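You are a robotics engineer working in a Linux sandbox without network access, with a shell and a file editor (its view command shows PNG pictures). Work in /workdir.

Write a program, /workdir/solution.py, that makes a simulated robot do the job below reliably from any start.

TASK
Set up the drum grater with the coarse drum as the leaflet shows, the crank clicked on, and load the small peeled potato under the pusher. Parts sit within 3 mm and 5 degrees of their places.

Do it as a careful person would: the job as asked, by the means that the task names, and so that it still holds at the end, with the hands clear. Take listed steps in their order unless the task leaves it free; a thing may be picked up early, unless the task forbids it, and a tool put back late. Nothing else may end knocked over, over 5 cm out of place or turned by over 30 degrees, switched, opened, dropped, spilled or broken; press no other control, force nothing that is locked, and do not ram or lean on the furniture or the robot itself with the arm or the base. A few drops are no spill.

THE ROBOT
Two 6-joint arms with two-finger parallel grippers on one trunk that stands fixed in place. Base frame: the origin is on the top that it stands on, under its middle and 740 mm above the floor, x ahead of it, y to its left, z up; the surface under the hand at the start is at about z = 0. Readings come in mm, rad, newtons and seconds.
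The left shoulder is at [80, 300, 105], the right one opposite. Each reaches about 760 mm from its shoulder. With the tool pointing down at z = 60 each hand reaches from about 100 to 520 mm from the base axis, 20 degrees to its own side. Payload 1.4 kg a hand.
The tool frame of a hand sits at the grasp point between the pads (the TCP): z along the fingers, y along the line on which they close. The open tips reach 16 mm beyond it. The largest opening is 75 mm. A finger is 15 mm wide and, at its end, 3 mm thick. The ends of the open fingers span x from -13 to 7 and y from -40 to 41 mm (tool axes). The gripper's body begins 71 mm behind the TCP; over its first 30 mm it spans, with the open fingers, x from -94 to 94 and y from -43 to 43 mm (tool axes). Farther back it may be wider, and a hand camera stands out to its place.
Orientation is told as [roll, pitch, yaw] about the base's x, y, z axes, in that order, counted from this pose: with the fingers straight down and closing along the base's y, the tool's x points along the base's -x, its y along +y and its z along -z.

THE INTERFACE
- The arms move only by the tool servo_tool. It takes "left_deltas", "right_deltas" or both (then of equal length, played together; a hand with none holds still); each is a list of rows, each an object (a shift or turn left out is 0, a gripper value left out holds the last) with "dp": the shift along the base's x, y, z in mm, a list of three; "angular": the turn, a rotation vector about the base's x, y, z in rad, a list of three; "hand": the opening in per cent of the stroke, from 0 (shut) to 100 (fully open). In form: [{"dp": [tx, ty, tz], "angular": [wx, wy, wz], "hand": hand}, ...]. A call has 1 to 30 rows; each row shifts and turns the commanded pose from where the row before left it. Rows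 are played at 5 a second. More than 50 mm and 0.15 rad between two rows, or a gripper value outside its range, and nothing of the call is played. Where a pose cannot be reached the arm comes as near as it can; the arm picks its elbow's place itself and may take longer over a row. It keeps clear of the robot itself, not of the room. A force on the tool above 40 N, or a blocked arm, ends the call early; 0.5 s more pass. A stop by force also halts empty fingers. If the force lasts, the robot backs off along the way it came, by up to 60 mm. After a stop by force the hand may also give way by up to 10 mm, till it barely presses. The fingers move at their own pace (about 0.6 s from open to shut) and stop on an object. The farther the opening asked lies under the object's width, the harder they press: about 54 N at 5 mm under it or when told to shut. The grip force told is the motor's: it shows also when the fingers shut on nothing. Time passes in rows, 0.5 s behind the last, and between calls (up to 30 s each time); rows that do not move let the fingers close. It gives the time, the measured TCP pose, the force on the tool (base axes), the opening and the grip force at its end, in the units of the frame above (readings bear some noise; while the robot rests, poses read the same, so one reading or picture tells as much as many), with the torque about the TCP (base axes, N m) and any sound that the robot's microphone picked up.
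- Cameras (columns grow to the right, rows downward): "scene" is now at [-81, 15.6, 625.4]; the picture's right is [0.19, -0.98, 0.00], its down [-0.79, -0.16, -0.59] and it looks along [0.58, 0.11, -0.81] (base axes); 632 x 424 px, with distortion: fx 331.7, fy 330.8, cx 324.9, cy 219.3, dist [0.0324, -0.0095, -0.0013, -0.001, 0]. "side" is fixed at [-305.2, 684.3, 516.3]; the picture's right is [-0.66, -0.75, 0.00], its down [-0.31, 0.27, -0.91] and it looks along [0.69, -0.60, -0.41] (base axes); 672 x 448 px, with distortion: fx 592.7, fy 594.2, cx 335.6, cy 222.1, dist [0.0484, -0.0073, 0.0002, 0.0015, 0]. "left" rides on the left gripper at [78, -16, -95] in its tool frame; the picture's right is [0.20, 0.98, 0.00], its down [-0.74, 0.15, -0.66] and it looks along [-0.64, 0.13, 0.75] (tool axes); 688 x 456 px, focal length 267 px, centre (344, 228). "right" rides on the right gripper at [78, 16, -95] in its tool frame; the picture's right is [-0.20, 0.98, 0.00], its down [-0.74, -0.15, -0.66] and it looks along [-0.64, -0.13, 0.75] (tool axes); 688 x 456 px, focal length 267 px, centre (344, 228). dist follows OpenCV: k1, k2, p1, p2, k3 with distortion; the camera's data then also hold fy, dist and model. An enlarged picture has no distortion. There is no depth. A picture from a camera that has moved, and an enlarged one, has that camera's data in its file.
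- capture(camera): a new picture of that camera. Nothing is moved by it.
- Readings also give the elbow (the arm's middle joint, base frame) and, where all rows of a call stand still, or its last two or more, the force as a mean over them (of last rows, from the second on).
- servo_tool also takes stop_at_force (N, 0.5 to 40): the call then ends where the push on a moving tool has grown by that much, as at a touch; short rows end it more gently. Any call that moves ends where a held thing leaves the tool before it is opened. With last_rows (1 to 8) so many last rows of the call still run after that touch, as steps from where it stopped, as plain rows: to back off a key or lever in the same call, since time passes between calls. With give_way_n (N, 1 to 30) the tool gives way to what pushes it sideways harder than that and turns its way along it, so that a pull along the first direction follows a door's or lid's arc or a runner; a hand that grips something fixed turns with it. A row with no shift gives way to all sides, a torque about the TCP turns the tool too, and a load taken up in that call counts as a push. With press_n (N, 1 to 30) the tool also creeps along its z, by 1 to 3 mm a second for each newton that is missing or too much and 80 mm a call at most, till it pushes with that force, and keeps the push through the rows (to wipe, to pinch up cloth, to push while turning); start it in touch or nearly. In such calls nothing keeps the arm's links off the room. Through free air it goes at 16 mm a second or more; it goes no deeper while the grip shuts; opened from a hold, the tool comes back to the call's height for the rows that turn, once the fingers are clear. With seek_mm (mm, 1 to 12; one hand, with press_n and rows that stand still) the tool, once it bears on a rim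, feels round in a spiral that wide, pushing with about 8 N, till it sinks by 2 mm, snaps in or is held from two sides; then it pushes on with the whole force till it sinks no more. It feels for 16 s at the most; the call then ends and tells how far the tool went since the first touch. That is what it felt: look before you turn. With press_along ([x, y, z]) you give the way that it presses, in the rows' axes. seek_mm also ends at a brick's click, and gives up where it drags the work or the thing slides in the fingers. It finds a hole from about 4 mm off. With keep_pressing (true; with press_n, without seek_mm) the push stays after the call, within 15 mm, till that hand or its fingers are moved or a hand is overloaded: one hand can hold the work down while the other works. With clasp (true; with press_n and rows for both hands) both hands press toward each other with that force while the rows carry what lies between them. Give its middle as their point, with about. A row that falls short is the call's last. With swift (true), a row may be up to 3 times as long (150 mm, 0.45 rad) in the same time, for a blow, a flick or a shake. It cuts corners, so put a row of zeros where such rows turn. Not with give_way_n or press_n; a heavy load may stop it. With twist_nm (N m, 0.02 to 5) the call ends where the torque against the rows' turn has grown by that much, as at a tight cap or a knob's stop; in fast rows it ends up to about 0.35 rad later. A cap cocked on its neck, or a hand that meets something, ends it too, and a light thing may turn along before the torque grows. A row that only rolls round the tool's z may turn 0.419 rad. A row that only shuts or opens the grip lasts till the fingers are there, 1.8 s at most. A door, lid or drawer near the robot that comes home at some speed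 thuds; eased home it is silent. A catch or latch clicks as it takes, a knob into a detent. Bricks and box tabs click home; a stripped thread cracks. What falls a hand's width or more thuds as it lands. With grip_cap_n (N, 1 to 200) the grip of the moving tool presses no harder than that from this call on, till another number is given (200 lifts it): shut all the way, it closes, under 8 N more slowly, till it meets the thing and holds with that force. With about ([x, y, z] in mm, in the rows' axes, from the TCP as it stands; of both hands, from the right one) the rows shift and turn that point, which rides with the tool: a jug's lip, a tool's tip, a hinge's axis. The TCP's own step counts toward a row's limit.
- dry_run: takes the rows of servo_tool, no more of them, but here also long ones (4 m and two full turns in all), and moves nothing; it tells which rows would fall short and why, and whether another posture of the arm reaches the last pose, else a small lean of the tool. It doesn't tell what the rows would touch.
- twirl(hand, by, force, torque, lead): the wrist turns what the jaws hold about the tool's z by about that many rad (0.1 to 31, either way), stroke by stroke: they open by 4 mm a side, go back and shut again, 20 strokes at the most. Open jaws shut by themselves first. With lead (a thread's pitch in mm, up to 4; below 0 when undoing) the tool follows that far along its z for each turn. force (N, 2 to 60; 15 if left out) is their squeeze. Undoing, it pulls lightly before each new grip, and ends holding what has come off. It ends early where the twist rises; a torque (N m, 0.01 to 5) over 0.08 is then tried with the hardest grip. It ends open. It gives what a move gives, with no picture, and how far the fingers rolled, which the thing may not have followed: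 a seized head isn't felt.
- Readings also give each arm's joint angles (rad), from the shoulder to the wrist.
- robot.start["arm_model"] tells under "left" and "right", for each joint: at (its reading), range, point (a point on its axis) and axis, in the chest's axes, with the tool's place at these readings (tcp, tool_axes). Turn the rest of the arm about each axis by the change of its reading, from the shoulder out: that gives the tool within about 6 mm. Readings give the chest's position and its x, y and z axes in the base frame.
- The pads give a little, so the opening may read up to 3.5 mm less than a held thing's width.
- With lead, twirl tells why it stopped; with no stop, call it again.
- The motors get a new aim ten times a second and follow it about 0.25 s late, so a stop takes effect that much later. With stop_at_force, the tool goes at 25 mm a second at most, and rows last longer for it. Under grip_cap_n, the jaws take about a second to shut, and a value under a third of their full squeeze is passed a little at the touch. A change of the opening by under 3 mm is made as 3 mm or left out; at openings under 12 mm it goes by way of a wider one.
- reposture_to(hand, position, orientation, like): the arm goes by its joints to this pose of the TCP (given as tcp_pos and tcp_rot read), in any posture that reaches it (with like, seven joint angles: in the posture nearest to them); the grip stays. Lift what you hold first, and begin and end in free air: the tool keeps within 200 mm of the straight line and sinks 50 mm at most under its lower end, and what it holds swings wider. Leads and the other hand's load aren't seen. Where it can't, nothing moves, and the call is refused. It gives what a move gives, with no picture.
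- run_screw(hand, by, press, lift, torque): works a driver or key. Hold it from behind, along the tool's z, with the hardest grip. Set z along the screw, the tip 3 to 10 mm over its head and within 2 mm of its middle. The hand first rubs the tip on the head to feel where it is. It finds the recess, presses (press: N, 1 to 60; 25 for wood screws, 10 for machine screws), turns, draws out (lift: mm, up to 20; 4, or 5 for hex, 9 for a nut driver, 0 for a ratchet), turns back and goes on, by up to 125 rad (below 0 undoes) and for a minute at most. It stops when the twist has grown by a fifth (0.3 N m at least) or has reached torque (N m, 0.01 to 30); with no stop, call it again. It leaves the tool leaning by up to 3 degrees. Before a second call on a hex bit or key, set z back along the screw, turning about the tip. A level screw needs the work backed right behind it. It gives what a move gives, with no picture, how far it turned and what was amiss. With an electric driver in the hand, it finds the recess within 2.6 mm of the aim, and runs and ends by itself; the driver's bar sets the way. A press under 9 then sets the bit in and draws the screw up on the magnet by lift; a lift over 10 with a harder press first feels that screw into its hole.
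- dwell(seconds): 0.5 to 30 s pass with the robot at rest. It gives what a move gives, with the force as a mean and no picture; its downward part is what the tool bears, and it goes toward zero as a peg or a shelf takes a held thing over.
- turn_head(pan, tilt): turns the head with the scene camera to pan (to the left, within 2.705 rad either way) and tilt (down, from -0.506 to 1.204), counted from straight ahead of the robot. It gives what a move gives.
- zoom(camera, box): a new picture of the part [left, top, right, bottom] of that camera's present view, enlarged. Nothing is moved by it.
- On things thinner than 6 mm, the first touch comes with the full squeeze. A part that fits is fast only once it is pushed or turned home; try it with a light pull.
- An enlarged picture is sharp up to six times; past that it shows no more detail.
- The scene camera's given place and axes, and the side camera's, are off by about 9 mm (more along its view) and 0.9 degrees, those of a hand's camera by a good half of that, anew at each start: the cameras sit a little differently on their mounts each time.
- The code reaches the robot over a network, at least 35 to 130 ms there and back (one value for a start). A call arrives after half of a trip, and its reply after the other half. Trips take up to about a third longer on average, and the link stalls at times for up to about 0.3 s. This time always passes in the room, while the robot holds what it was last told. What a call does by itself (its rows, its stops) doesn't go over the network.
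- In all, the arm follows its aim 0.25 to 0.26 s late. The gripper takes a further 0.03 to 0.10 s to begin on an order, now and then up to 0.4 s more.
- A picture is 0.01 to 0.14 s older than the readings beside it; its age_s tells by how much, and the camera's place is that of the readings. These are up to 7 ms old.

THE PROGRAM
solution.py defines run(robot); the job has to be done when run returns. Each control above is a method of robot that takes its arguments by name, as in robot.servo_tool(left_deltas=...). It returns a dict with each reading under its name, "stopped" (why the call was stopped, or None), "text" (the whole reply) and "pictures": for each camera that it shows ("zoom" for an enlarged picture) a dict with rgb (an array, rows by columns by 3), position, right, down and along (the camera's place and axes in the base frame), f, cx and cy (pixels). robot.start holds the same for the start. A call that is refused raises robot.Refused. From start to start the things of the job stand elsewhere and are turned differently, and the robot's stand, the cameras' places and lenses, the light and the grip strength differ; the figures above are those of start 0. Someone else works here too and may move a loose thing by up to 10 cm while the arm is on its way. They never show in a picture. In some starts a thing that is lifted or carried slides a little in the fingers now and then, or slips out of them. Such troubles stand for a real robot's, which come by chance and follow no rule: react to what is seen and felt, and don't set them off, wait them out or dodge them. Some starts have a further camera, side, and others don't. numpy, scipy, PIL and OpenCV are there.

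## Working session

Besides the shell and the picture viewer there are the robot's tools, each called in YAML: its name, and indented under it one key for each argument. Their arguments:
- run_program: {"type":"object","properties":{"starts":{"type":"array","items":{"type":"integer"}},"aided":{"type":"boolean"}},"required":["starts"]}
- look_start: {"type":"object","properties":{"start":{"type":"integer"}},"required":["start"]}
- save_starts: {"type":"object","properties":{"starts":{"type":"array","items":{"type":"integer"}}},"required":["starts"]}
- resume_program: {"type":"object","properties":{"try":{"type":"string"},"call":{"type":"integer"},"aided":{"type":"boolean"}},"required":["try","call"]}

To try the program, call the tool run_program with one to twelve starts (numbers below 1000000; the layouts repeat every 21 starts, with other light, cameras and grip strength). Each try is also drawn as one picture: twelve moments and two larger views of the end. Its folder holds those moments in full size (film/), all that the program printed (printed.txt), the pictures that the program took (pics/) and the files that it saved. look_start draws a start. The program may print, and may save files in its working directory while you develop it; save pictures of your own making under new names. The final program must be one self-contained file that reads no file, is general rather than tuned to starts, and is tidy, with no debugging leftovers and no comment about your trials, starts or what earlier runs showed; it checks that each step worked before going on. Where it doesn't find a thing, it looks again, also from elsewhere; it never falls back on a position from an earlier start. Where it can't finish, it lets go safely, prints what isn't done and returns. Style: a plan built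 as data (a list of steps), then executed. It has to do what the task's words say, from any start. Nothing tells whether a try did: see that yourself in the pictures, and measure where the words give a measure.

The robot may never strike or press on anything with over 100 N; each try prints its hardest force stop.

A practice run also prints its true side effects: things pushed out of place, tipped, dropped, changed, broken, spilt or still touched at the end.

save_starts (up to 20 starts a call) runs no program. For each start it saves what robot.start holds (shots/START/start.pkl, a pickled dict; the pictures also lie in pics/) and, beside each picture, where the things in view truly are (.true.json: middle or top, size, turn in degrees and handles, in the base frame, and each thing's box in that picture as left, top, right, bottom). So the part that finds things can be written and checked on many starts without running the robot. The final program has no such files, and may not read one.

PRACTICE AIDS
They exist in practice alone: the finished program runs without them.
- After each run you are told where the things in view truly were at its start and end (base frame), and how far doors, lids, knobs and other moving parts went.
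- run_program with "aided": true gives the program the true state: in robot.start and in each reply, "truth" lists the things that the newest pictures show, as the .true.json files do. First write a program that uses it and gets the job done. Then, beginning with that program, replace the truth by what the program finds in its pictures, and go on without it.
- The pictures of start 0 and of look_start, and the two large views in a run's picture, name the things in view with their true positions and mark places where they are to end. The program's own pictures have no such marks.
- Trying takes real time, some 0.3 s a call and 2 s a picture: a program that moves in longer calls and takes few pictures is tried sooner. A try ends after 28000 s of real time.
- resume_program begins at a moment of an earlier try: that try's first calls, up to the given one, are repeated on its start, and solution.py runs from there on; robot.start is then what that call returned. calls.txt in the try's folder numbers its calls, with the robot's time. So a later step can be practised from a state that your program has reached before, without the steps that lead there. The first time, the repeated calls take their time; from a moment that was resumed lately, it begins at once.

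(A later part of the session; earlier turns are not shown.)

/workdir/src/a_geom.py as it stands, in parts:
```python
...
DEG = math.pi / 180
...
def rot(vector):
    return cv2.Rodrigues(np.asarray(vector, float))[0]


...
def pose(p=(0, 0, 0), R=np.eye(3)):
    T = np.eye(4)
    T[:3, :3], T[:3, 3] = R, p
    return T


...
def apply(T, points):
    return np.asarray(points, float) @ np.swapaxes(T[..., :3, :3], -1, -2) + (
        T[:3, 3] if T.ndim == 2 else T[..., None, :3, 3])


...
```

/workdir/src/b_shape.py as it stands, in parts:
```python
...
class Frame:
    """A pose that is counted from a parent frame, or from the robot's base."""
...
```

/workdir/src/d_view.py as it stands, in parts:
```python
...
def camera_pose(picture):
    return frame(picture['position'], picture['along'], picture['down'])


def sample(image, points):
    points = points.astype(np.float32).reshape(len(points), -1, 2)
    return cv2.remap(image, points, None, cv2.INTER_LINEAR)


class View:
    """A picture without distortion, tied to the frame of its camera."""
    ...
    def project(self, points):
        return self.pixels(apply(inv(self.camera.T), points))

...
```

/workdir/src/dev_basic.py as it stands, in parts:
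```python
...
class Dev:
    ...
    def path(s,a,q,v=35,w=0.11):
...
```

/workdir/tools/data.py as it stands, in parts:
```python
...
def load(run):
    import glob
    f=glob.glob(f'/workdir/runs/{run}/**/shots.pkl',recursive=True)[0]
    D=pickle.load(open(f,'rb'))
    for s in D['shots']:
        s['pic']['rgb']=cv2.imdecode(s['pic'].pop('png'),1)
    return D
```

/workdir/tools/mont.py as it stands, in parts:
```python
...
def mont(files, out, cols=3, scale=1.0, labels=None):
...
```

```bash
cd /workdir && cat src/e_fit.py src/f_space.py
```

```text
def slack(mm, degrees):
    """How far a pose may be off: standard deviations along and about three axes."""
    return np.diag(np.concatenate([np.broadcast_to(mm, 3), np.broadcast_to(degrees, 3) * DEG]))


def level_slack(mm, degrees):
    return slack((mm, mm, 0), (0, 0, degrees))


def match_template(maps, layers, pixels, weights, low, span):
    """Sums the maps under a set of points for every shift from low to low + span."""
    total = np.zeros(span[::-1], np.float32)
    height, width = maps[0].shape
    for layer, (x, y), weight in zip(layers, (np.rint(pixels).astype(int) + low).tolist(), weights):
        x0, y0, x1, y1 = max(x, 0), max(y, 0), min(x + span[0], width), min(y + span[1], height)
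        if x0 < x1 and y0 < y1:
            total[y0 - y:y1 - y, x0 - x:x1 - x] += weight * maps[layer][y0:y1, x0:x1]
    return total


def template(trace, shrink):
    """Points to match for a trace: (index in the trace, layer, offset in pixels, weight)."""
    index = np.arange(len(trace))
    direction = np.arctan2(trace.normal[:, 1], trace.normal[:, 0]) / math.pi * DIRECTIONS
    tinted = index[trace.outline & (trace.colour != COLOURS.index('steel'))][::2]
    return (np.concatenate([index, tinted]),
            np.concatenate([np.rint(direction).astype(int) % DIRECTIONS, DIRECTIONS + trace.colour[tinted]]),
            np.concatenate([0 * trace.normal, -(1.5 + shrink) * trace.normal[tinted]]),
            np.concatenate([np.full(len(index), 1 / len(index)), np.full(len(tinted), 0.4 / max(len(tinted), 1))]))


class Fit:
    """Moves frames, each within its slack, till the things' lines lie on the pictures' edges."""

    def __init__(self, slacks, scenery):
        self.scenery, self.free, count = scenery, {}, 0
        for f, S in slacks.items():
            S = S[:, np.abs(S).sum(0) > 0]
            self.free[f] = f.local, S, slice(count, count + S.shape[1])
            count += S.shape[1]
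        self.u, self.information = np.zeros(count), np.eye(count)
        self.pairs, self.support = [], {}

    def set(self, u):
        self.u = u
        for f, (start, S, part) in self.free.items():
            f.local = nudged(start, S @ u[part])

    def motion(self, points, thing, observer):
        """How points on a thing move against an observer, by the unknowns."""
        out = np.zeros((len(points), 3, len(self.u)))
        for sign, lineage in ((1, thing.lineage()), (-1, observer.lineage())):
            for f in lineage:
                if f in self.free:
                    _, S, part = self.free[f]
                    R = f.parent.T[:3, :3] if f.parent else np.eye(3)
                    swing = np.cross((R @ S[3:]).T, (points - f.T[:3, 3])[:, None])
                    out[:, :, part] += sign * (R @ S[:3] + swing.transpose(0, 2, 1))
        return out

    def flow(self, trace):
        """How a trace's pixels move by the unknowns."""
        camera = trace.view.camera
        points = apply(trace.thing.T, trace.own)
        local = apply(inv(camera.T), points)
        moves = camera.T[:3, :3].T @ self.motion(points, trace.thing, camera)
        return trace.scale[:, None, None] * (moves[:, :2] - (local[:, :2] / local[:, 2:])[..., None] * moves[:, 2:])

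    def doubt(self, thing, observer, own_points):
        """The standard deviation, in mm, of the worst known of these points of a thing."""
        moves = self.motion(apply(thing.T, own_points), thing, observer)
        return math.sqrt(np.linalg.eigvalsh(moves @ np.linalg.inv(self.information) @ moves.transpose(0, 2, 1)).max())

    def scan(self, trace, most=3):
        """The best few coarse matches of a trace within what is still unknown."""
        root = np.linalg.cholesky(np.linalg.inv(self.information))
        flow = self.flow(trace) @ root
        drift = flow.mean(0)
        spread = drift @ drift.T + np.eye(2)
        to_shift = drift.T @ np.linalg.inv(spread)
        bend = ((flow - drift) @ (np.eye(len(self.u)) - to_shift @ drift)).reshape(-1, len(self.u))
        _, size, modes = np.linalg.svd(bend, full_matrices=False)
        size, modes = size[:4] / math.sqrt(len(trace)), modes[:4]
        window = np.minimum(3 * np.sqrt(np.diag(spread)), 260)
        if window.max() < 5 and size[0] < 1.5:
            return [self.u]
        shrink = int(np.clip(max(window.max() / 28, size[0] / 2.5), 1, max(1, np.ptp(trace.pixels, axis=0).max() / 36)))
        step = 1.3 * shrink / np.maximum(size, 1e-3)
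        while np.prod(2 * np.floor(2.6 / step) + 1) > 140:
            step *= 1.15
        reach = np.ceil(window / shrink).astype(int)
        shifts = shrink * np.stack(np.meshgrid(*(np.arange(-r, r + 1) for r in reach)), -1)
        far = np.einsum('...i,ij,...j', shifts, np.linalg.inv(spread), shifts)
        index, layers, offsets, weights = template(trace, shrink)
        found = []
        for amounts in itertools.product(*(np.arange(-(2.6 // s), 2.6 // s + 1) * s for s in step)):
            if np.linalg.norm(amounts) < 3:
                v = modes.T @ amounts
                pixels = ((trace.pixels + flow @ v)[index] + offsets + 0.5) / shrink - 0.5
                score = match_template(trace.view.search_maps(shrink), layers, pixels, weights, -reach, 2 * reach + 1)
                score = score - 0.008 * (far + v @ v)
                for _ in range(2):
                    at = np.unravel_index(score.argmax(), score.shape)
                    found.append((score[at], v + to_shift @ shifts[at]))
                    score = np.where(np.abs(shifts - shifts[at]).max(-1) < 3 * shrink, -1, score)
        chosen = []
        for _, v in sorted(found, key=lambda item: -item[0]):
            if all(np.sqrt(((flow @ (v - w)) ** 2).sum(1).mean()) > 2.5 * shrink for w in chosen):
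                chosen.append(v)
                if len(chosen) == most:
                    break
        return [self.u + root @ v for v in chosen]

    def polish(self, pairs, mean, information, spreads, count=300):
        """Settles on the nearest edges; gives the information after it and each pair's support."""
        total, support = information, {}
        for spread in spreads:
            terms = []
            for view, thing in pairs:
                trace = Trace(view, thing, self.scenery, count)
                support[view, thing] = 0.0
                if len(trace) >= 8:
                    trace.find_edges(int(2.5 * spread + 2))
                    rows = np.einsum('ni,nij->nj', trace.normal, self.flow(trace))
                    worth = min(1, 40 / len(trace)) / (0.3 ** 2 + (0.1 * trace.scale) ** 2)
                    terms.append((trace, rows, worth))
            step = np.zeros(len(self.u))
            for width in spread * np.array([1, 1, 1, 0.8, 0.8, 0.65, 0.65]):
                total, pull = information.copy(), information @ (mean - self.u - step)
                for trace, rows, worth in terms:
                    miss, sure = trace.weigh(rows @ step, width)
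                    weighted = rows.T * (sure * worth / max(1, width))
                    total += weighted @ rows
                    pull += weighted @ miss
                step = step + np.linalg.solve(total, pull)
            self.set(self.u + step)
            for trace, rows, _ in terms:
                near = np.exp(-0.5 * ((trace.offsets - (rows @ step)[:, None]) / np.maximum(0.9, 0.3 * trace.scale[:, None])) ** 2)
                support[trace.view, trace.thing] = float((trace.good * near).max(1).mean())
        return total, support

    def lock(self, view, thing, needed=0.3):
        """Finds a thing in a view, and keeps the match if enough of its lines are there."""
        trace = Trace(view, thing, self.scenery, 110)
        if len(trace) < 14:
            return False
        mean, results = self.u, []
        for start in self.scan(trace):
            self.set(start)
            information, support = self.polish([(view, thing)], mean, self.information, (4, 2, 1.2), 200)
            off = self.u - mean
            results.append((support[view, thing] - 0.004 * off @ self.information @ off, self.u, information))
        score, u, information = max(results, key=lambda result: result[0])
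        self.support[view, thing] = score
        self.set(u if score >= needed else mean)
        if score >= needed:
            self.information = information
            self.pairs.append((view, thing))
        return score >= needed

    def finish(self):
        """Settles all matches together."""
        count = len(self.u)
        self.information, support = self.polish(self.pairs, np.zeros(count), np.eye(count), (1.6, 1.0), 500)
        self.support.update(support)
# ----------------------------------------------------------------------------
# Keeping clear of things, and finding ways between them
# ----------------------------------------------------------------------------

JOINT_REACH = np.array([450, 480, 400, 260, 200, 130.0])
FAR = 45.0


def clearance(points, obstacles, radii=0.0):
    """The least clearance of each set of points from the table and the obstacles."""
    flat = points.reshape(-1, 3)
    reach = FAR + np.max(radii)
    height = np.minimum(flat[:, 2], reach)
    for thing in obstacles:
        height = np.minimum(height, thing.shape.height_over(apply(inv(thing.T), flat), reach))
    return (height.reshape(points.shape[:-1]) - radii).min(-1)


class Space:
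    """The postures of one arm, with a given opening and load, among obstacles."""

    def __init__(self, side, opening, obstacles, load=np.zeros((0, 3))):
        self.side, self.obstacles = side, obstacles
        self.points = np.concatenate([*hand_skin(side, round(opening)), load])
        self.random = np.random.default_rng(1)

    def clearance(self, q):
        points, links = apply(forward(self.side, q), self.points), link_centres(self.side, q)
        own = np.linalg.norm(points[:, ::3, None] - links[:, None, :5], axis=-1) - LINK_RADII[:5]
        others = [o for o in self.obstacles if o.name != self.side + ' plate']
        return np.minimum.reduce([clearance(points, self.obstacles), own.min((1, 2)) + 10,
                                  clearance(links[:, 1:], others, LINK_RADII[1:]) + 5])

    def route(self, start, goal, margins=(38, 26, 16)):
        """Postures to pass through from start to goal, or None."""
        ends = np.array([start, goal])
        room = self.clearance(ends) - 2

        def length(a, b):
            return np.linalg.norm((b - a) * JOINT_REACH, axis=-1)

        def is_free(a, b):
            q = np.linspace(a, b, int(length(a, b) / 16) + 2)
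            needed = np.minimum(margin, (room + 0.2 * length(ends, q[:, None])).min(1))
            return all((self.clearance(q[k::4]) >= needed[k::4]).all() for k in range(min(4, len(q))))

        def grow(tree, target, most):
            k = int(np.argmin(length(np.array([q for q, _ in tree]), target)))
            for share in (1, 0.5, 0.2):
                t = min(1, share * most / (length(tree[k][0], target) + 1e-9))
                q = tree[k][0] + t * (target - tree[k][0])
                if is_free(tree[k][0], q):
                    tree.append((q, k))
                    return q
            return None

        def branch(tree):
            k, out = len(tree) - 1, []
            while k is not None:
                out.append(tree[k][0])
                k = tree[k][1]
            return out

        for margin in margins:
            if is_free(start, goal):
                return [goal]
            trees = [(start, None)], [(goal, None)]
            for n in range(160):
                target = start + self.random.uniform(-0.2, 1.2, 6) * (goal - start)
                target += self.random.normal((0, -0.25, -0.15, -0.1, 0, 0), (0.25, 0.35, 0.35, 0.4, 0.35, 0.4))
                target = np.clip(target, Q_LOW + (0.1, 0.6, 0.7, 0.1, 0.3, 0.1), Q_HIGH - (0.1, 0.3, 0.3, 0.1, 0.3, 0.1))
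                new = grow(trees[n % 2], target, 260)
                met = None if new is None else grow(trees[1 - n % 2], new, 3000)
                if met is not None and np.allclose(met, new):
                    path = branch(trees[0])[::-1] + branch(trees[1])[1:]
                    return self.shorten(path, is_free)[1:]
        return None

    def shorten(self, path, is_free):
        for attempt in range(14):
            k = 0
            while k + 2 < len(path) and attempt % 6 == 0:
                if is_free(path[k], path[k + 2]):
                    del path[k + 1]
                else:
                    k += 1
            if len(path) > 2:
                k = self.random.integers(1, len(path) - 1)
                q = path[k] + self.random.uniform(0, 0.7, 6) * ((path[k - 1] + path[k + 1]) / 2 - path[k])
                if is_free(path[k - 1], q) and is_free(q, path[k + 1]):
                    path[k] = q
        return path
```

```bash
cd /workdir && cat src/g_arm.py src/dev_basic.py src/dev_truth.py src/dev_e6.py tools/build.py tools/data.py
```

```text
# ----------------------------------------------------------------------------
# Moving the arms
# ----------------------------------------------------------------------------

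STROKE = 75.0
STIFFNESS = np.array([80e3, 80e3, 80e3, 10e3, 10e3, 10e3])      # N mm per rad
DEAD_BAND = np.array([0.007, 0.013, 0.012, 0.015, 0.013, 0.008])  # rad, to either side
LASTING_ERROR, PASSING_ERROR = 1.1 * DEG, 0.35 * DEG              # of a joint's reading
NO_WRENCH = np.zeros(6)


class Trouble(Exception):
    """Something went wrong that another go may mend."""


def wrench_at(hand, point, force, torque=(0, 0, 0)):
    """A force at a point and a torque, as a wrench about the tool."""
    return np.concatenate([force, np.cross(point - hand[:3, 3], force) + torque])


class Arm:
    """One arm: where it truly is, and the aims that bring its soft, sticky joints elsewhere."""

    def __init__(self, side, reply):
        self.side, self.held = side, None
        self.hand, self.links = Frame(side + ' hand'), Frame(side + ' arm')
        self.camera = Frame(side, camera_mount(side), parent=self.hand)
        self.aim = self.read = inverse(side, read_pose(reply, side))[0]
        self.band, self.heading, self.trust = DEAD_BAND.copy(), np.zeros(6), 0.0
        self.errors = np.zeros(12)
        self.spread = np.diag(np.repeat([LASTING_ERROR, PASSING_ERROR], 6) ** 2)
        self.update(reply)

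    @property
    def offset(self):
        return self.errors[:6] + self.errors[6:]

    @property
    def q(self):
        return self.read + self.offset

    def update(self, reply):
        read = inverse(self.side, read_pose(reply, self.side))[0]
        keep = np.concatenate([np.ones(6), np.full(6, math.exp(-np.linalg.norm(read - self.read) / 0.7))])
        self.errors = keep * self.errors
        self.spread = np.outer(keep, keep) * self.spread + np.diag((1 - keep ** 2) * PASSING_ERROR ** 2)
        self.read, self.opening = read, float(np.clip(reply[self.side + '_opening'], 0, STROKE))
        self.force = np.array(reply[self.side + '_ft_force'])
        self.place()

    def place(self):
        both = np.hstack([np.eye(6), np.eye(6)])
        self.root = np.linalg.cholesky(both @ self.spread @ both.T + np.eye(6) * (0.04 * DEG) ** 2)
        self.hand.local, self.hand.shape = forward(self.side, self.q), hand_shape(self.side, round(self.opening))
        self.hand.slack = jacobian(self.side, self.q) @ self.root
        self.links.shape = Balls(link_centres(self.side, self.q), LINK_RADII)

    def learn(self, u, covariance):
        """Takes in what a picture has told about the hand's pose, in units of its slack."""
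        gain = self.spread @ np.vstack([np.eye(6), np.eye(6)]) @ np.linalg.inv(self.root).T
        self.errors = self.errors + gain @ u
        self.spread = self.spread - gain @ (np.eye(6) - covariance) @ gain.T
        self.place()

    def solve(self, T):
        q, room = inverse(self.side, T)
        if np.min(room) < 0:
            raise Trouble('the %s hand cannot reach there' % self.side)
        return q

    def load(self):
        """The wrench that bears what the hand holds."""
        if self.held is None:
            return NO_WRENCH
        return wrench_at(self.hand.T, self.held.centre, PARTS[self.held.name].weight * Z)

    def rows(self, postures, wrench):
        """Rows that lead through the postures, aiming past the joints' friction."""
        wrench = wrench + self.load()
        last, aim, rows = self.q, forward(self.side, self.aim), []
        self.run = np.zeros(6)
        for q in postures:
            change, last = q - last, q
            heading = np.where(np.abs(change) > 2e-4, np.sign(change), self.heading)
            self.run = np.where(heading == self.heading, self.run, 0) + np.abs(change)
            self.heading = heading
            self.bend = jacobian(self.side, q).T @ wrench / STIFFNESS
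            self.aim = np.clip(q - self.offset + self.band * heading + self.bend, Q_LOW, Q_HIGH)
            step = step_to(aim, forward(self.side, self.aim))
            count = int(max(np.linalg.norm(step[:3]) / 49, np.linalg.norm(step[3:]) / 0.147)) + 1
            rows += [{'dp': (step[:3] / count).tolist(), 'angular': (step[3:] / count).tolist()}] * count
            aim = forward(self.side, self.aim)
        return rows

    def adapt(self):
        """Learns from where a move through free air has left the joints."""
        miss = np.where(self.run > 0.004, self.aim - self.bend - self.band * self.heading - self.read, 0)
        self.aim = self.aim - (0.8 - 0.5 * self.trust) * miss
        self.band = np.clip(self.band + 0.08 * self.trust * miss * self.heading, 0.4 * DEAD_BAND, 2 * DEAD_BAND)
        self.trust += 0.5 * (1 - self.trust)

    def lose_aim(self):
        """After a stop, the aim lies about where the arm is."""
        self.aim, self.bend, self.heading, self.trust = self.read, np.zeros(6), np.zeros(6), 0.0

    def along_joints(self, goal, pace=1.0):
        """Postures on the straight way in joint space, slow at both ends."""
        poses = forward(self.side, np.linspace(self.q, goal, 9))
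        mm, rad = 8 * np.max([gap(A, B) for A, B in zip(poses, poses[1:])], 0)
        count = int(1.5 * max(mm / 40, rad / 0.12) / pace) + 2
        t = np.arange(1, count + 1) / count
        return self.q + (3 * t ** 2 - 2 * t ** 3)[:, None] * (goal - self.q)

    def along_line(self, T, stride=8.0):
        """Postures on the straight way to a pose of the hand."""
        step = step_to(self.hand.T, T)
        count = int(max(np.linalg.norm(step[:3]) / stride, np.linalg.norm(step[3:]) * 180 / stride)) + 1
        return self.solve(np.array([nudged(self.hand.T, step * k / count) for k in range(1, count + 1)]))


class Body:
    """Both arms, and the calls that move them."""

    def __init__(self, robot):
        self.robot, self.heard = robot, ''
        self.arms = {side: Arm(side, robot.start) for side in SIDE}

    def note(self, reply):
        for arm in self.arms.values():
            arm.update(reply)
        self.heard += ''.join(line for line in reply['text'].splitlines() if 'sound' in line or 'heard' in line)
        return reply

    def play(self, paths, wrenches=None):
        """Plays postures for one arm or both; with wrenches the arms are taken to be in touch."""
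        rows = {arm: arm.rows(path, (wrenches or {}).get(arm, NO_WRENCH)) for arm, path in paths.items()}
        count = max(map(len, rows.values()))
        for first in range(0, count, 30):
            reply = self.note(self.robot.servo_tool(**{
                arm.side + '_deltas': (own + [{}] * (count - len(own)))[first:first + 30]
                for arm, own in rows.items()}))
            cut = re.search(r'.*(stopped|out of reach|short by).*', reply['text'])
            if cut or reply['stopped']:
                for arm in rows:
                    arm.lose_aim()
                raise Trouble('a move ended early: %s' % (reply['stopped'] or cut.group(0)))
        for arm in paths if wrenches is None else ():
            arm.adapt()

    def line(self, arm, T, stride=8.0):
        self.play({arm: arm.along_line(T, stride)})

    def settle(self, arm, T, point=(0, 0, 0), within=0.8):
        """Goes to a pose, and mends it till the given point of the hand's frame lies right."""
        self.line(arm, T, 5)
        for _ in range(6):
            if np.linalg.norm(apply(T, point) - apply(arm.hand.T, point)) < within and gap(arm.hand.T, T)[1] < DEG:
                break
            self.line(arm, T, 5)

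    def relax(self, arm, wrench=NO_WRENCH):
        """Takes the tension out of an arm that is in touch."""
        arm.heading = np.zeros(6)
        self.play({arm: [arm.q, arm.q]}, {arm: wrench})

    def fingers(self, arm, opening, force=200):
        rows = [{'hand': float(np.clip(100 * opening / STROKE, 0, 100))}, {}, {}]
        self.note(self.robot.servo_tool(**{arm.side + '_deltas': rows}, grip_cap_n=force))

import pickle
class Talk:
    def __init__(s,robot): s.r=robot; s.start=robot.start; s.Refused=robot.Refused; s.n=0; s.keys=set()
    def __getattr__(s,name):
        def f(**k):
            r=getattr(s.r,name)(**k); s.n+=1
            odd=[l for l in r['text'].split('\n') if l and not l.startswith(('time_s','left_','right_','chest','head pan','truth')) and 'joints allow' not in l]
            if odd and name not in('capture','zoom'): print(s.n,name,' | '.join(odd)[:600])
            new=set(r)-s.keys; s.keys|=new
            if new: print('keys',sorted(new))
            return r
        return f
class Dev:
    def __init__(s, robot):
        s.robot=Talk(robot); s.r=robot.start
        s.cmd={a:read_pose(s.r,a) for a in SIDE}
        s.shots=[]
    def rows(s,a,poses,hand=None):
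        out=[]
        for T in poses:
            d=step_to(s.cmd[a],T); s.cmd[a]=T
            out.append({'dp':d[:3].tolist(),'angular':d[3:].tolist()})
        if hand is not None: out[0]['hand']=hand
        return out
    def path(s,a,q,v=35,w=0.11):
        q0=inverse(a,s.cmd[a])[0]; q=np.array(q,float)
        n=2
        while True:
            t=np.linspace(0,1,n+1); t=0.5*t+0.5*(3*t*t-2*t**3)
            P=forward(a,q0+t[:,None]*(q-q0))
            g=np.array([gap(A,B) for A,B in zip(P,P[1:])]).max(0)
            if g[0]<v and g[1]<w: return list(P[1:])
            n+=1
    def go(s,hand=None,**t):
        R={a:s.rows(a,s.path(a,q),hand) for a,q in t.items()}
        n=max(map(len,R.values()))
        for a in R: R[a]+=[{}]*(n-len(R[a]))
        for i in range(0,n,30):
            s.r=s.robot.servo_tool(**{a+'_deltas':[x or {'dp':[0,0,0]} for x in R[a][i:i+30]] for a in R})
            if s.r['stopped']: print('STOPPED',s.r['stopped'])
        return s.r
    def line(s,a,T,v=20,hand=None,**k):
        d=step_to(s.cmd[a],T); n=int(max(np.linalg.norm(d[:3])/v,np.linalg.norm(d[3:])/0.1))+1
        A=s.cmd[a]
        s.r=s.robot.servo_tool(**{a+'_deltas':s.rows(a,[nudged(A,d*(i+1)/n) for i in range(n)],hand)},**k)
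        if s.r['stopped']: print('STOPPED',s.r['stopped'])
        return s.r
    def keep(s,tag,cam,p):
        p=dict(p); p['png']=cv2.imencode('.png',p.pop('rgb'))[1]
        s.shots.append(dict(tag=tag,cam=cam,pic=p,read={k:v for k,v in s.r.items() if k not in('pictures','text')},cmd=dict(s.cmd)))
    def cap(s,cam,tag=''):
        r=s.robot.capture(camera=cam); p=r['pictures'][cam]; s.keep(tag,cam,p); return p
    def zoom(s,cam,p,Xw,radius,tag=''):
        d=np.array(Xw)-p['position']; z=d@p['along']
        if z<10: return
        u,v=p['cx']+p['f']*d@p['right']/z, p['cy']+p['f']*d@p['down']/z
        H,W=p['rgb'].shape[:2]
        h=min(max(radius*p['f']/z,H/12+1),H/2); w=h*W/H
        if not(0<u<W and 0<v<H): return
        u=np.clip(u,w,W-w); v=np.clip(v,h,H-h)
        r=s.robot.zoom(camera=cam,box=[int(u-w),int(v-h),int(u+w),int(v+h)])
        s.keep(tag,cam+'_zoom',r['pictures']['zoom'])
    def save(s,extra=None):
        pickle.dump(dict(shots=s.shots,truth=s.robot.start.get('truth'),extra=extra),open('shots.pkl','wb'))
PARK={'left':[1.65,-0.1,1.55,1.3,0,0],'right':[-1.65,-0.1,1.55,1.3,0,0]}
TRUE={'drum grater base':'base','grater housing':'housing','locking pin':'pin','coarse grating drum':'drum','fine grating drum':'fine drum','potato pusher':'pusher','grater crank':'crank','small steel bowl':'bowl','drum board':'board','housing board':'board','small peeled potato':'potato'}
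def truth_things(T):
    out={}
    for name,t in T.items():
        if 'leaflet' in name:
            out[name]=Frame('leaflet',pose([t['centre'][0],t['centre'][1],0],rot(Z*(t['yaw']+90)*DEG)),Shape(Solid('cream',[oblong(at(0,0,0),193,420),oblong(at(60,0,265),73,420)],False)))
        if 'napkin' in name: out[name]=Frame('napkin',pose([t['centre'][0],t['centre'][1],0]),Shape(block('wood',(-110,110),(-120,90),(0,57),lines=False)))
        if name not in TRUE: continue
        k=TRUE[name]; Rz=rot(Z*t['yaw']*DEG); shape=SHAPES[k]; R=Rz
        if 'drum' in k: R=rot(Z*(t['yaw']-180)*DEG)
        elif k=='pin': R=rot(Z*(t['yaw']+90)*DEG)@rot(-Y*(90-t['tilt'])*DEG)
        elif k=='crank': R=Rz@np.column_stack([-Y,Z,-X])
        elif k=='housing' and t['tilt']>20: shape=Shape(block('cream',(-85,85),(-85,85),(0,82),lines=False))
        P=pose(np.array(t['centre'],float)-R@shape.centre,R)
        if k in('base','board'): P[2,3]=0
        out[name]=Frame(k,P,shape)
    for a in SIDE: out[a+' plate']=Frame(a+' plate',pose(column(a)*[1,1,0]),SHAPES['plate'])
    return out
import pickle
PARK={'left':np.array([1.65,-0.1,1.55,1.3,0,0]),'right':np.array([-1.65,-0.1,1.55,1.3,0,0])}
def run(robot):
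    B=Body(robot); arms=list(B.arms.values()); shots=[]
    def keep(tag,cam,p,r):
        p=dict(p); p['png']=cv2.imencode('.png',p.pop('rgb'))[1]
        shots.append(dict(tag=tag,cam=cam,pic=p,read={k:v for k,v in r.items() if k not in('pictures','text')}))
    T={t['name']:t for t in robot.start['truth']}
    for a in SIDE: keep('start',a,robot.start['pictures'][a],robot.start)
    def up(arm):
        H=arm.hand.T; across=np.cross(Z,unit((H[:3,3]-column(arm.side))*[1,1,0]))
        return arm.along_line(nudged(H,np.concatenate([(220-H[2,3])*Z,-0.45*across])),14)
    B.play({a:up(a) for a in arms})
    B.play({a:a.along_joints(PARK[a.side]) for a in arms})
    print([ (a.q-PARK[a.side]).round(3) for a in arms])
    r=B.note(robot.turn_head(pan=-0.1,tilt=0.95))
    r=robot.capture(camera='scene'); p=r['pictures']['scene']; keep('all','scene',p,r)
    for t in r['truth']: T[t['name']]=t
    H,W=p['rgb'].shape[:2]
    for j in range(3):
        for i in range(3):
            w,h=W//3+8,H//3+6; x,y=(W-w)*i//2,(H-h)*j//2
            r=robot.zoom(camera='scene',box=[x,y,x+w,y+h]); keep('tile','scene_zoom',r['pictures']['zoom'],r)
    pickle.dump(dict(shots=shots,extra=T),open('shots.pkl','wb'))
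import sys
open('/workdir/solution.py','w').write('\n\n'.join(open(f'/workdir/src/{n}.py').read().strip('\n')+'\n' for n in sys.argv[1:]))
import pickle, cv2, numpy as np
def load(run):
    import glob
    f=glob.glob(f'/workdir/runs/{run}/**/shots.pkl',recursive=True)[0]
    D=pickle.load(open(f,'rb'))
    for s in D['shots']:
        s['pic']['rgb']=cv2.imdecode(s['pic'].pop('png'),1)
    return D
```

```bash
cd /workdir && ls . tools runs shots | head -150; cat tools/mont.py; python -c "
import sys; sys.path.insert(0,'tools')
from data import load
D=load('013_start8')
for k,v in D['extra'].items(): print(k,v)
for s in D['shots'][:4]: print(s['tag'],s['cam'],{k:(v if k!='rgb' else v.shape) for k,v in s['pic'].items()})
"
```

```text
.:
pics
runs
shots
solution.py
src
start0
tools
view

runs:
003_start1
004_start1
005_start1
006_start0
007_start0
007_start10
007_start6
007_start8
008_start1
009_start11
009_start17
009_start24
010_start0
011_start0
012_start0
013_start0
013_start1
013_start10
013_start11
013_start2
013_start24
013_start28
013_start4
013_start5
013_start6
013_start8
013_start9
014_start12
014_start15
014_start16
014_start17

shots:
0
1
10
11
12
13
14
15
16
17
18
19
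2
20
21
22
23
24
25
26
27
28
29
30
31
32
33
34
35
36
37
38
39
4
5
6
8
9

tools:
ba.py
build.py
data.py
dims.py
fing.json
fing.py
fing_new.json
kerr.py
mont.py
par.json
par_new.json
show.py
t1.py
t2.py
t3.py
v1.py
import sys, cv2, numpy as np
def mont(files, out, cols=3, scale=1.0, labels=None):
    ims=[cv2.imread(f) if isinstance(f,str) else f for f in files]
    h=max(i.shape[0] for i in ims); w=max(i.shape[1] for i in ims)
    rows=(len(ims)+cols-1)//cols
    M=np.zeros((rows*h,cols*w,3),np.uint8)
    for k,i in enumerate(ims):
        r,c=divmod(k,cols); i=i.copy()
        lab = labels[k] if labels else (files[k][-28:] if isinstance(files[k],str) else str(k))
        cv2.putText(i,lab,(4,16),cv2.FONT_HERSHEY_SIMPLEX,0.5,(0,255,255),1,cv2.LINE_AA)
        M[r*h:r*h+i.shape[0],c*w:c*w+i.shape[1]]=i
    if scale!=1: M=cv2.resize(M,None,fx=scale,fy=scale,interpolation=cv2.INTER_AREA if scale<1 else cv2.INTER_CUBIC)
    cv2.imwrite(out,M)
if __name__=='__main__':
    mont(sys.argv[4:],sys.argv[1],int(sys.argv[2]),float(sys.argv[3]))
drum grater base {'name': 'drum grater base', 'centre': [250.0, -138.0, 52.0], 'size': [190.0, 116.0, 104.0], 'yaw': -86.0, 'tilt': 0, 'foot_top_z': [0.0, 104.0]}
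small steel bowl {'name': 'small steel bowl', 'centre': [359.0, 184.0, 34.0], 'size': [100.0, 100.0, 48.0], 'yaw': -91.0, 'tilt': 0, 'foot_top_z': [10.0, 58.0]}
grater housing {'name': 'grater housing', 'centre': [408.0, -125.0, 41.0], 'size': [82.0, 62.0, 156.0], 'yaw': 121.0, 'tilt': 90, 'foot_top_z': [0.0, 82.0]}
locking pin {'name': 'locking pin', 'centre': [231.0, -318.0, 31.0], 'size': [18.0, 18.0, 74.0], 'yaw': -88.0, 'tilt': 70, 'foot_top_z': [8.0, 53.0]}
coarse grating drum {'name': 'coarse grating drum', 'centre': [253.0, 57.0, 41.0], 'size': [59.0, 59.0, 107.0], 'yaw': 46.0, 'tilt': 90, 'foot_top_z': [11.0, 70.0]}
small peeled potato {'name': 'small peeled potato', 'centre': [171.0, 210.0, 20.0], 'size': [46.0, 42.0, 41.0], 'yaw': 20.0, 'tilt': 104, 'foot_top_z': [-5.0, 46.0]}
potato pusher {'name': 'potato pusher', 'centre': [397.0, -537.0, 42.0], 'size': [58.0, 54.0, 74.0], 'yaw': 14.0, 'tilt': 17, 'foot_top_z': [-1.0, 85.0]}
grater crank {'name': 'grater crank', 'centre': [244.0, -441.0, 21.0], 'size': [74.0, 22.0, 56.0], 'yaw': -2.0, 'tilt': 90, 'foot_top_z': [10.0, 32.0]}
sev press leaflet {'name': 'sev press leaflet', 'centre': [557.0, -323.0, 133.0], 'size': [420.0, 193.0, 265.0], 'yaw': -90.0, 'tilt': 0, 'foot_top_z': [0.0, 265.0]}
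orange napkin {'name': 'orange napkin', 'centre': [274.0, 369.0, 17.0], 'corners': [[254.0, 243.0, 2.0], [375.0, 436.0, 1.0], [254.0, 450.0, 7.0], [162.0, 362.0, 20.0]], 'top_z': 57.0, 'own_corners': [[375.0, 436.0, 1.0], [328.0, 362.0, 1.0], [208.0, 280.0, 1.0], [163.0, 383.0, 1.0]], 'lies_open': 0.28}
housing board {'name': 'housing board', 'centre': [300.0, -385.0, 13.0], 'size': [250.0, 230.0, 26.0], 'yaw': -92.0, 'tilt': 0, 'foot_top_z': [0.0, 26.0]}
drum grater leaflet {'name': 'drum grater leaflet', 'centre': [557.0, 176.0, 133.0], 'size': [420.0, 193.0, 265.0], 'yaw': -86.0, 'tilt': 0, 'foot_top_z': [0.0, 265.0]}
drum board {'name': 'drum board', 'centre': [310.0, 114.0, 12.0], 'size': [250.0, 230.0, 23.0], 'yaw': -91.0, 'tilt': 0, 'foot_top_z': [0.0, 23.0]}
fine grating drum {'name': 'fine grating drum', 'centre': [358.0, 55.0, 41.0], 'size': [59.0, 59.0, 107.0], 'yaw': 46.0, 'tilt': 90, 'foot_top_z': [11.0, 70.0]}
start left {'position': array([320.4, 278.9, 202.5]), 'right': array([-0.2058,  0.9786, -0.0074]), 'down': array([0.7449, 0.1615, 0.6474]), 'along': array([ 0.6347,  0.1277, -0.7621]), 'f': 267.4, 'cx': 344.0, 'cy': 228.0, 'age_s': 0.038, 'rgb': (456, 688, 3)}
start right {'position': array([ 322. , -279.5,  220.5]), 'right': array([0.2098, 0.9777, 0.0097]), 'down': array([ 0.7468, -0.1667,  0.6439]), 'along': array([ 0.6311, -0.1278, -0.7651]), 'f': 267.4, 'cx': 344.0, 'cy': 228.0, 'age_s': 0.028, 'rgb': (456, 688, 3)}
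all scene {'position': array([-80.4,  -7.8, 624.9]), 'right': array([-0.0979, -0.9952,  0.    ]), 'down': array([-0.81  ,  0.0796, -0.581 ]), 'along': array([ 0.5782, -0.0569, -0.8139]), 'f': 252.7, 'cx': 324.9, 'cy': 219.3, 'fy': 252.1, 'dist': array([ 0.0324, -0.0095, -0.0013, -0.001 ,  0.    ]), 'model': 'radial', 'age_s': 0.017, 'rgb': (424, 632, 3)}
tile scene_zoom {'position': array([-80.4,  -7.8, 624.9]), 'right': array([-0.0978, -0.9952,  0.    ]), 'down': array([-0.81  ,  0.0796, -0.581 ]), 'along': array([ 0.5782, -0.0568, -0.8139]), 'f': 736.5, 'cx': 927.0, 'cy': 624.6, 'age_s': 0.044, 'rgb': (421, 632, 3)}
```

View /workdir/start0/pics/000_scene.png

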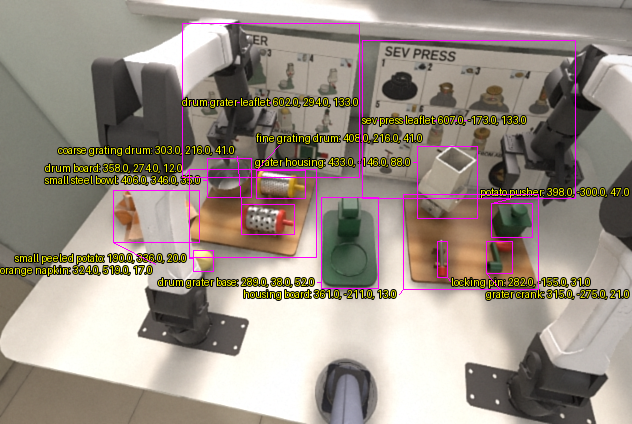

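```bash
cd /workdir && cat > tools/lib.py <<'EOF'
import sys,os,time
sys.path.insert(0,'/workdir/tools')
def source(*mods):
    return '\n\n'.join(open(f'/workdir/src/{n}.py').read() for n in mods)
def use(g,*mods):
    for n in mods: exec(compile(open(f'/workdir/src/{n}.py').read(),f'/workdir/src/{n}.py','exec'),g)
SURVEYS=['013_start%d'%k for k in (0,1,2,24,4,5,6,28,8,9,10,11)]+['014_start%d'%k for k in (12,15,16,17)]
EOF
cat > tools/t4.py <<'EOF'
from lib import *
from data import load
from mont import mont
use(globals(),'a_geom','b_shape','c_parts','d_view')
def mosaic(whole,tiles,k=3):
    H,W=whole['rgb'].shape[:2]
    out=np.zeros((k*H,k*W,3),np.uint8)
    for t in tiles:
        s=k*whole['f']/t['f']
        M=np.array([[s,0,k*whole['cx']-0.5-s*(t['cx']-0.5)],[0,s,k*whole['cy']-0.5-s*(t['cy']-0.5)]])
        cv2.warpAffine(t['rgb'],M,(k*W,k*H),out,cv2.INTER_LINEAR,cv2.BORDER_TRANSPARENT)
    return dict(tiles[0],rgb=out,f=k*whole['f'],cx=k*whole['cx'],cy=k*whole['cy'])
ims=[]
for run in sys.argv[1:]:
    D=load(run); S=D['shots']
    p=mosaic([s['pic'] for s in S if s['tag']=='all'][0],[s['pic'] for s in S if s['tag']=='tile'])
    v=View(Frame('c',camera_pose(p)),p)
    pal=np.array([(0,200,0),(255,0,0),(200,200,200),(0,0,0),(255,255,0),(0,0,160),(150,80,20),(255,0,255)],float)
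    C=np.stack(v.colours,-1); C[...,3]=0
    lab=np.clip(C@pal,0,255).astype(np.uint8)
    ims+=[v.rgb[250:1000,150:1800,::-1],lab[250:1000,150:1800,::-1]]
    print(v.white)
mont(ims,'view/a.png',1,0.8 if len(ims)==2 else 0.6)
EOF
python tools/t4.py 013_start0
```

```text
[1.052774   1.0049105  0.94181824]
```

View /workdir/view/a.png

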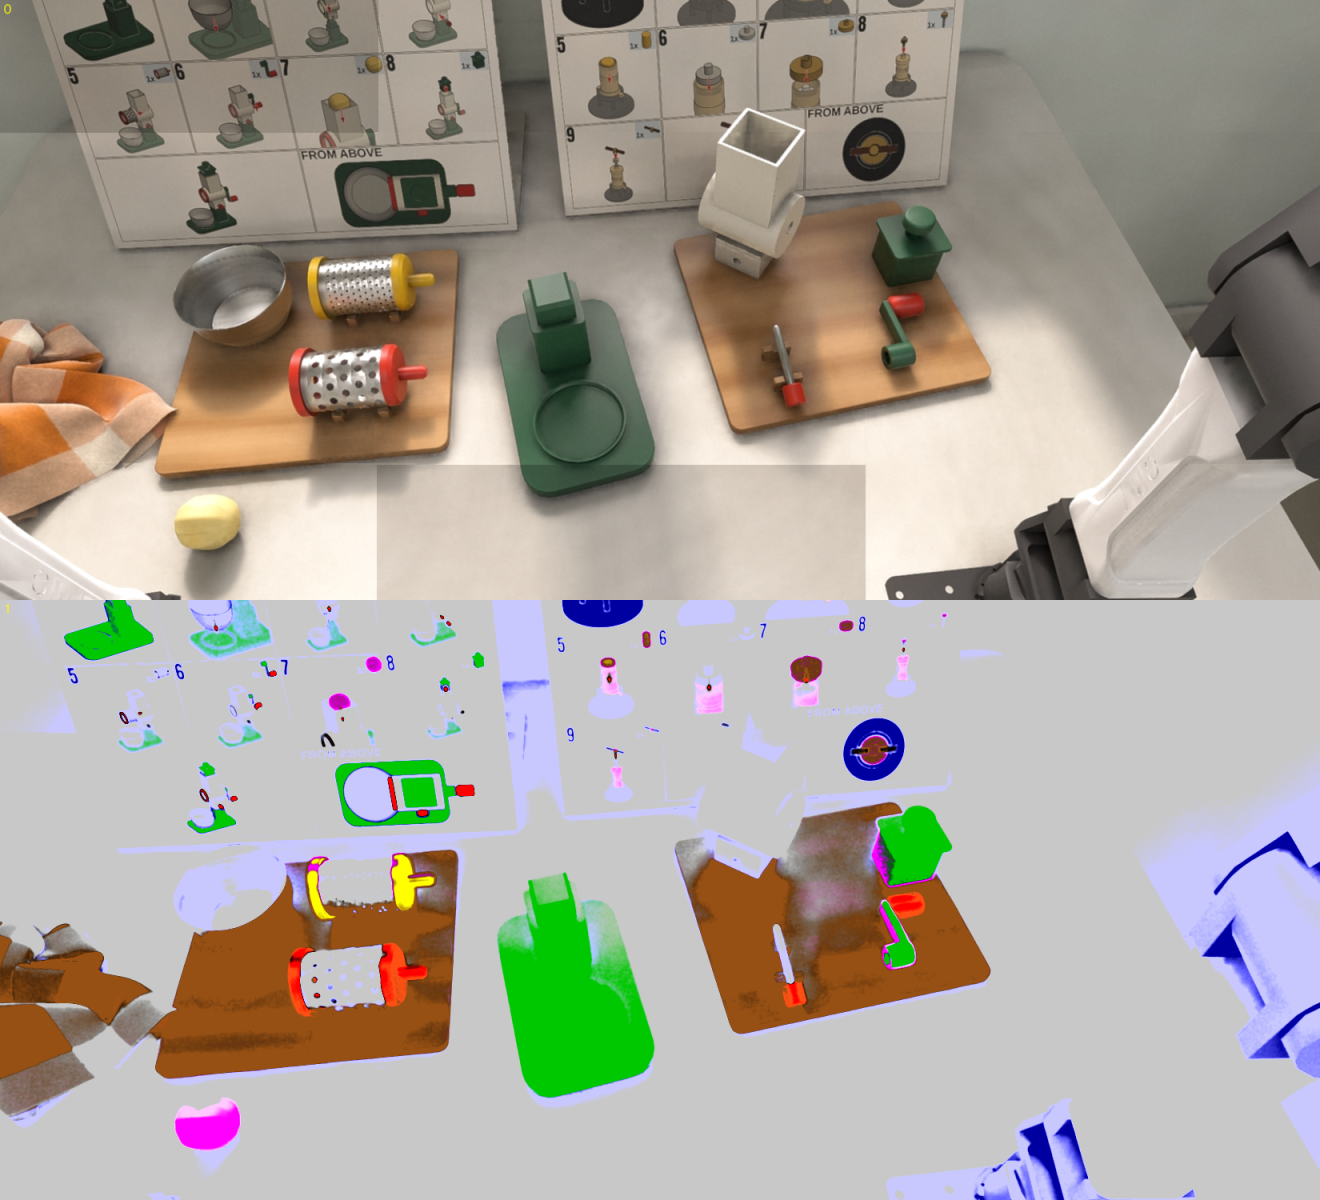

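```bash
cd /workdir && cat > tools/t5.py <<'EOF'
from lib import *
from data import load
from mont import mont
use(globals(),'a_geom','b_shape','c_parts','d_view')
def mosaic(whole,tiles,k=3):
    H,W=whole['rgb'].shape[:2]
    out=np.zeros((k*H,k*W,3),np.uint8)
    for t in tiles:
        s=k*whole['f']/t['f']
        M=np.array([[s,0,k*whole['cx']-0.5-s*(t['cx']-0.5)],[0,s,k*whole['cy']-0.5-s*(t['cy']-0.5)]])
        cv2.warpAffine(t['rgb'],M,(k*W,k*H),out,cv2.INTER_LINEAR,cv2.BORDER_TRANSPARENT)
    return dict(tiles[0],rgb=out,f=k*whole['f'],cx=k*whole['cx'],cy=k*whole['cy'])
ims=[]
a=26.8*DEG
for run in ['013_start0','013_start8','013_start1']:
    D=load(run); S=D['shots']
    p=mosaic([s['pic'] for s in S if s['tag']=='all'][0],[s['pic'] for s in S if s['tag']=='tile'])
    v=View(Frame('c',camera_pose(p)),p)
    for n,t in D['extra'].items():
        if 'leaflet' in n:
            T=pose([*t['centre'][:2],0],rot(Z*(t['yaw']+90)*DEG))
            u,w=np.meshgrid(np.arange(240,-240,-1.),np.arange(330,-30,-1.))
            P=np.stack([-96.5+w*math.sin(a),u,w*math.cos(a)],-1)
            px=v.project(apply(T,P.reshape(-1,3))).reshape(360,480,2)
            im=sample(v.rgb,px)[...,::-1].copy()
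            cv2.rectangle(im,(30,33),(450,330),(0,0,255),1)
            ims.append(im)
mont(ims,'view/a.png',3,1)
for run in SURVEYS:
    D=load(run); print(run,[(n[:8],t['size'],t['yaw']) for n,t in D['extra'].items() if 'leaflet' in n], sorted(set(n for n in D['extra'] if not any(k in n for k in('grat','leaflet','board','potato','pin','bowl')))))
EOF
python tools/t5.py
```

```text
013_start0 [('drum gra', [420.0, 193.0, 265.0], -93.0), ('sev pres', [420.0, 193.0, 265.0], -90.0)] ['orange napkin']
013_start1 [('drum gra', [420.0, 193.0, 265.0], -89.0)] ['orange napkin']
013_start2 [('drum gra', [420.0, 193.0, 265.0], -91.0), ('sev pres', [420.0, 193.0, 265.0], -90.0)] ['orange napkin']
013_start24 [('drum gra', [420.0, 193.0, 265.0], -87.0)] ['orange napkin']
013_start4 [('drum gra', [420.0, 193.0, 265.0], -90.0), ('sev pres', [420.0, 193.0, 265.0], -90.0)] ['orange napkin']
013_start5 [('sev pres', [420.0, 193.0, 265.0], -90.0), ('drum gra', [420.0, 193.0, 265.0], -94.0)] ['orange napkin']
013_start6 [('sev pres', [420.0, 193.0, 265.0], -90.0), ('drum gra', [420.0, 193.0, 265.0], -87.0)] ['orange napkin']
013_start28 [('drum gra', [420.0, 193.0, 265.0], -91.0), ('sev pres', [420.0, 193.0, 265.0], -90.0)] ['orange napkin']
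013_start8 [('sev pres', [420.0, 193.0, 265.0], -90.0), ('drum gra', [420.0, 193.0, 265.0], -86.0)] ['orange napkin']
013_start9 [('drum gra', [420.0, 193.0, 265.0], -86.0), ('sev pres', [420.0, 193.0, 265.0], -90.0)] ['orange napkin']
013_start10 [('drum gra', [420.0, 193.0, 265.0], -86.0), ('sev pres', [420.0, 193.0, 265.0], -90.0)] ['orange napkin']
013_start11 [('drum gra', [420.0, 193.0, 265.0], -91.0), ('sev pres', [420.0, 193.0, 265.0], -90.0)] ['orange napkin']
014_start12 [('sev pres', [420.0, 193.0, 265.0], -90.0), ('drum gra', [420.0, 193.0, 265.0], -90.0)] ['orange napkin']
014_start15 [('sev pres', [420.0, 193.0, 265.0], -90.0), ('drum gra', [420.0, 193.0, 265.0], -94.0)] ['orange napkin']
014_start16 [('sev pres', [420.0, 193.0, 265.0], -90.0), ('drum gra', [420.0, 193.0, 265.0], -91.0)] ['orange napkin']
014_start17 [('drum gra', [420.0, 193.0, 265.0], -87.0), ('sev pres', [420.0, 193.0, 265.0], -90.0)] ['orange napkin']
```

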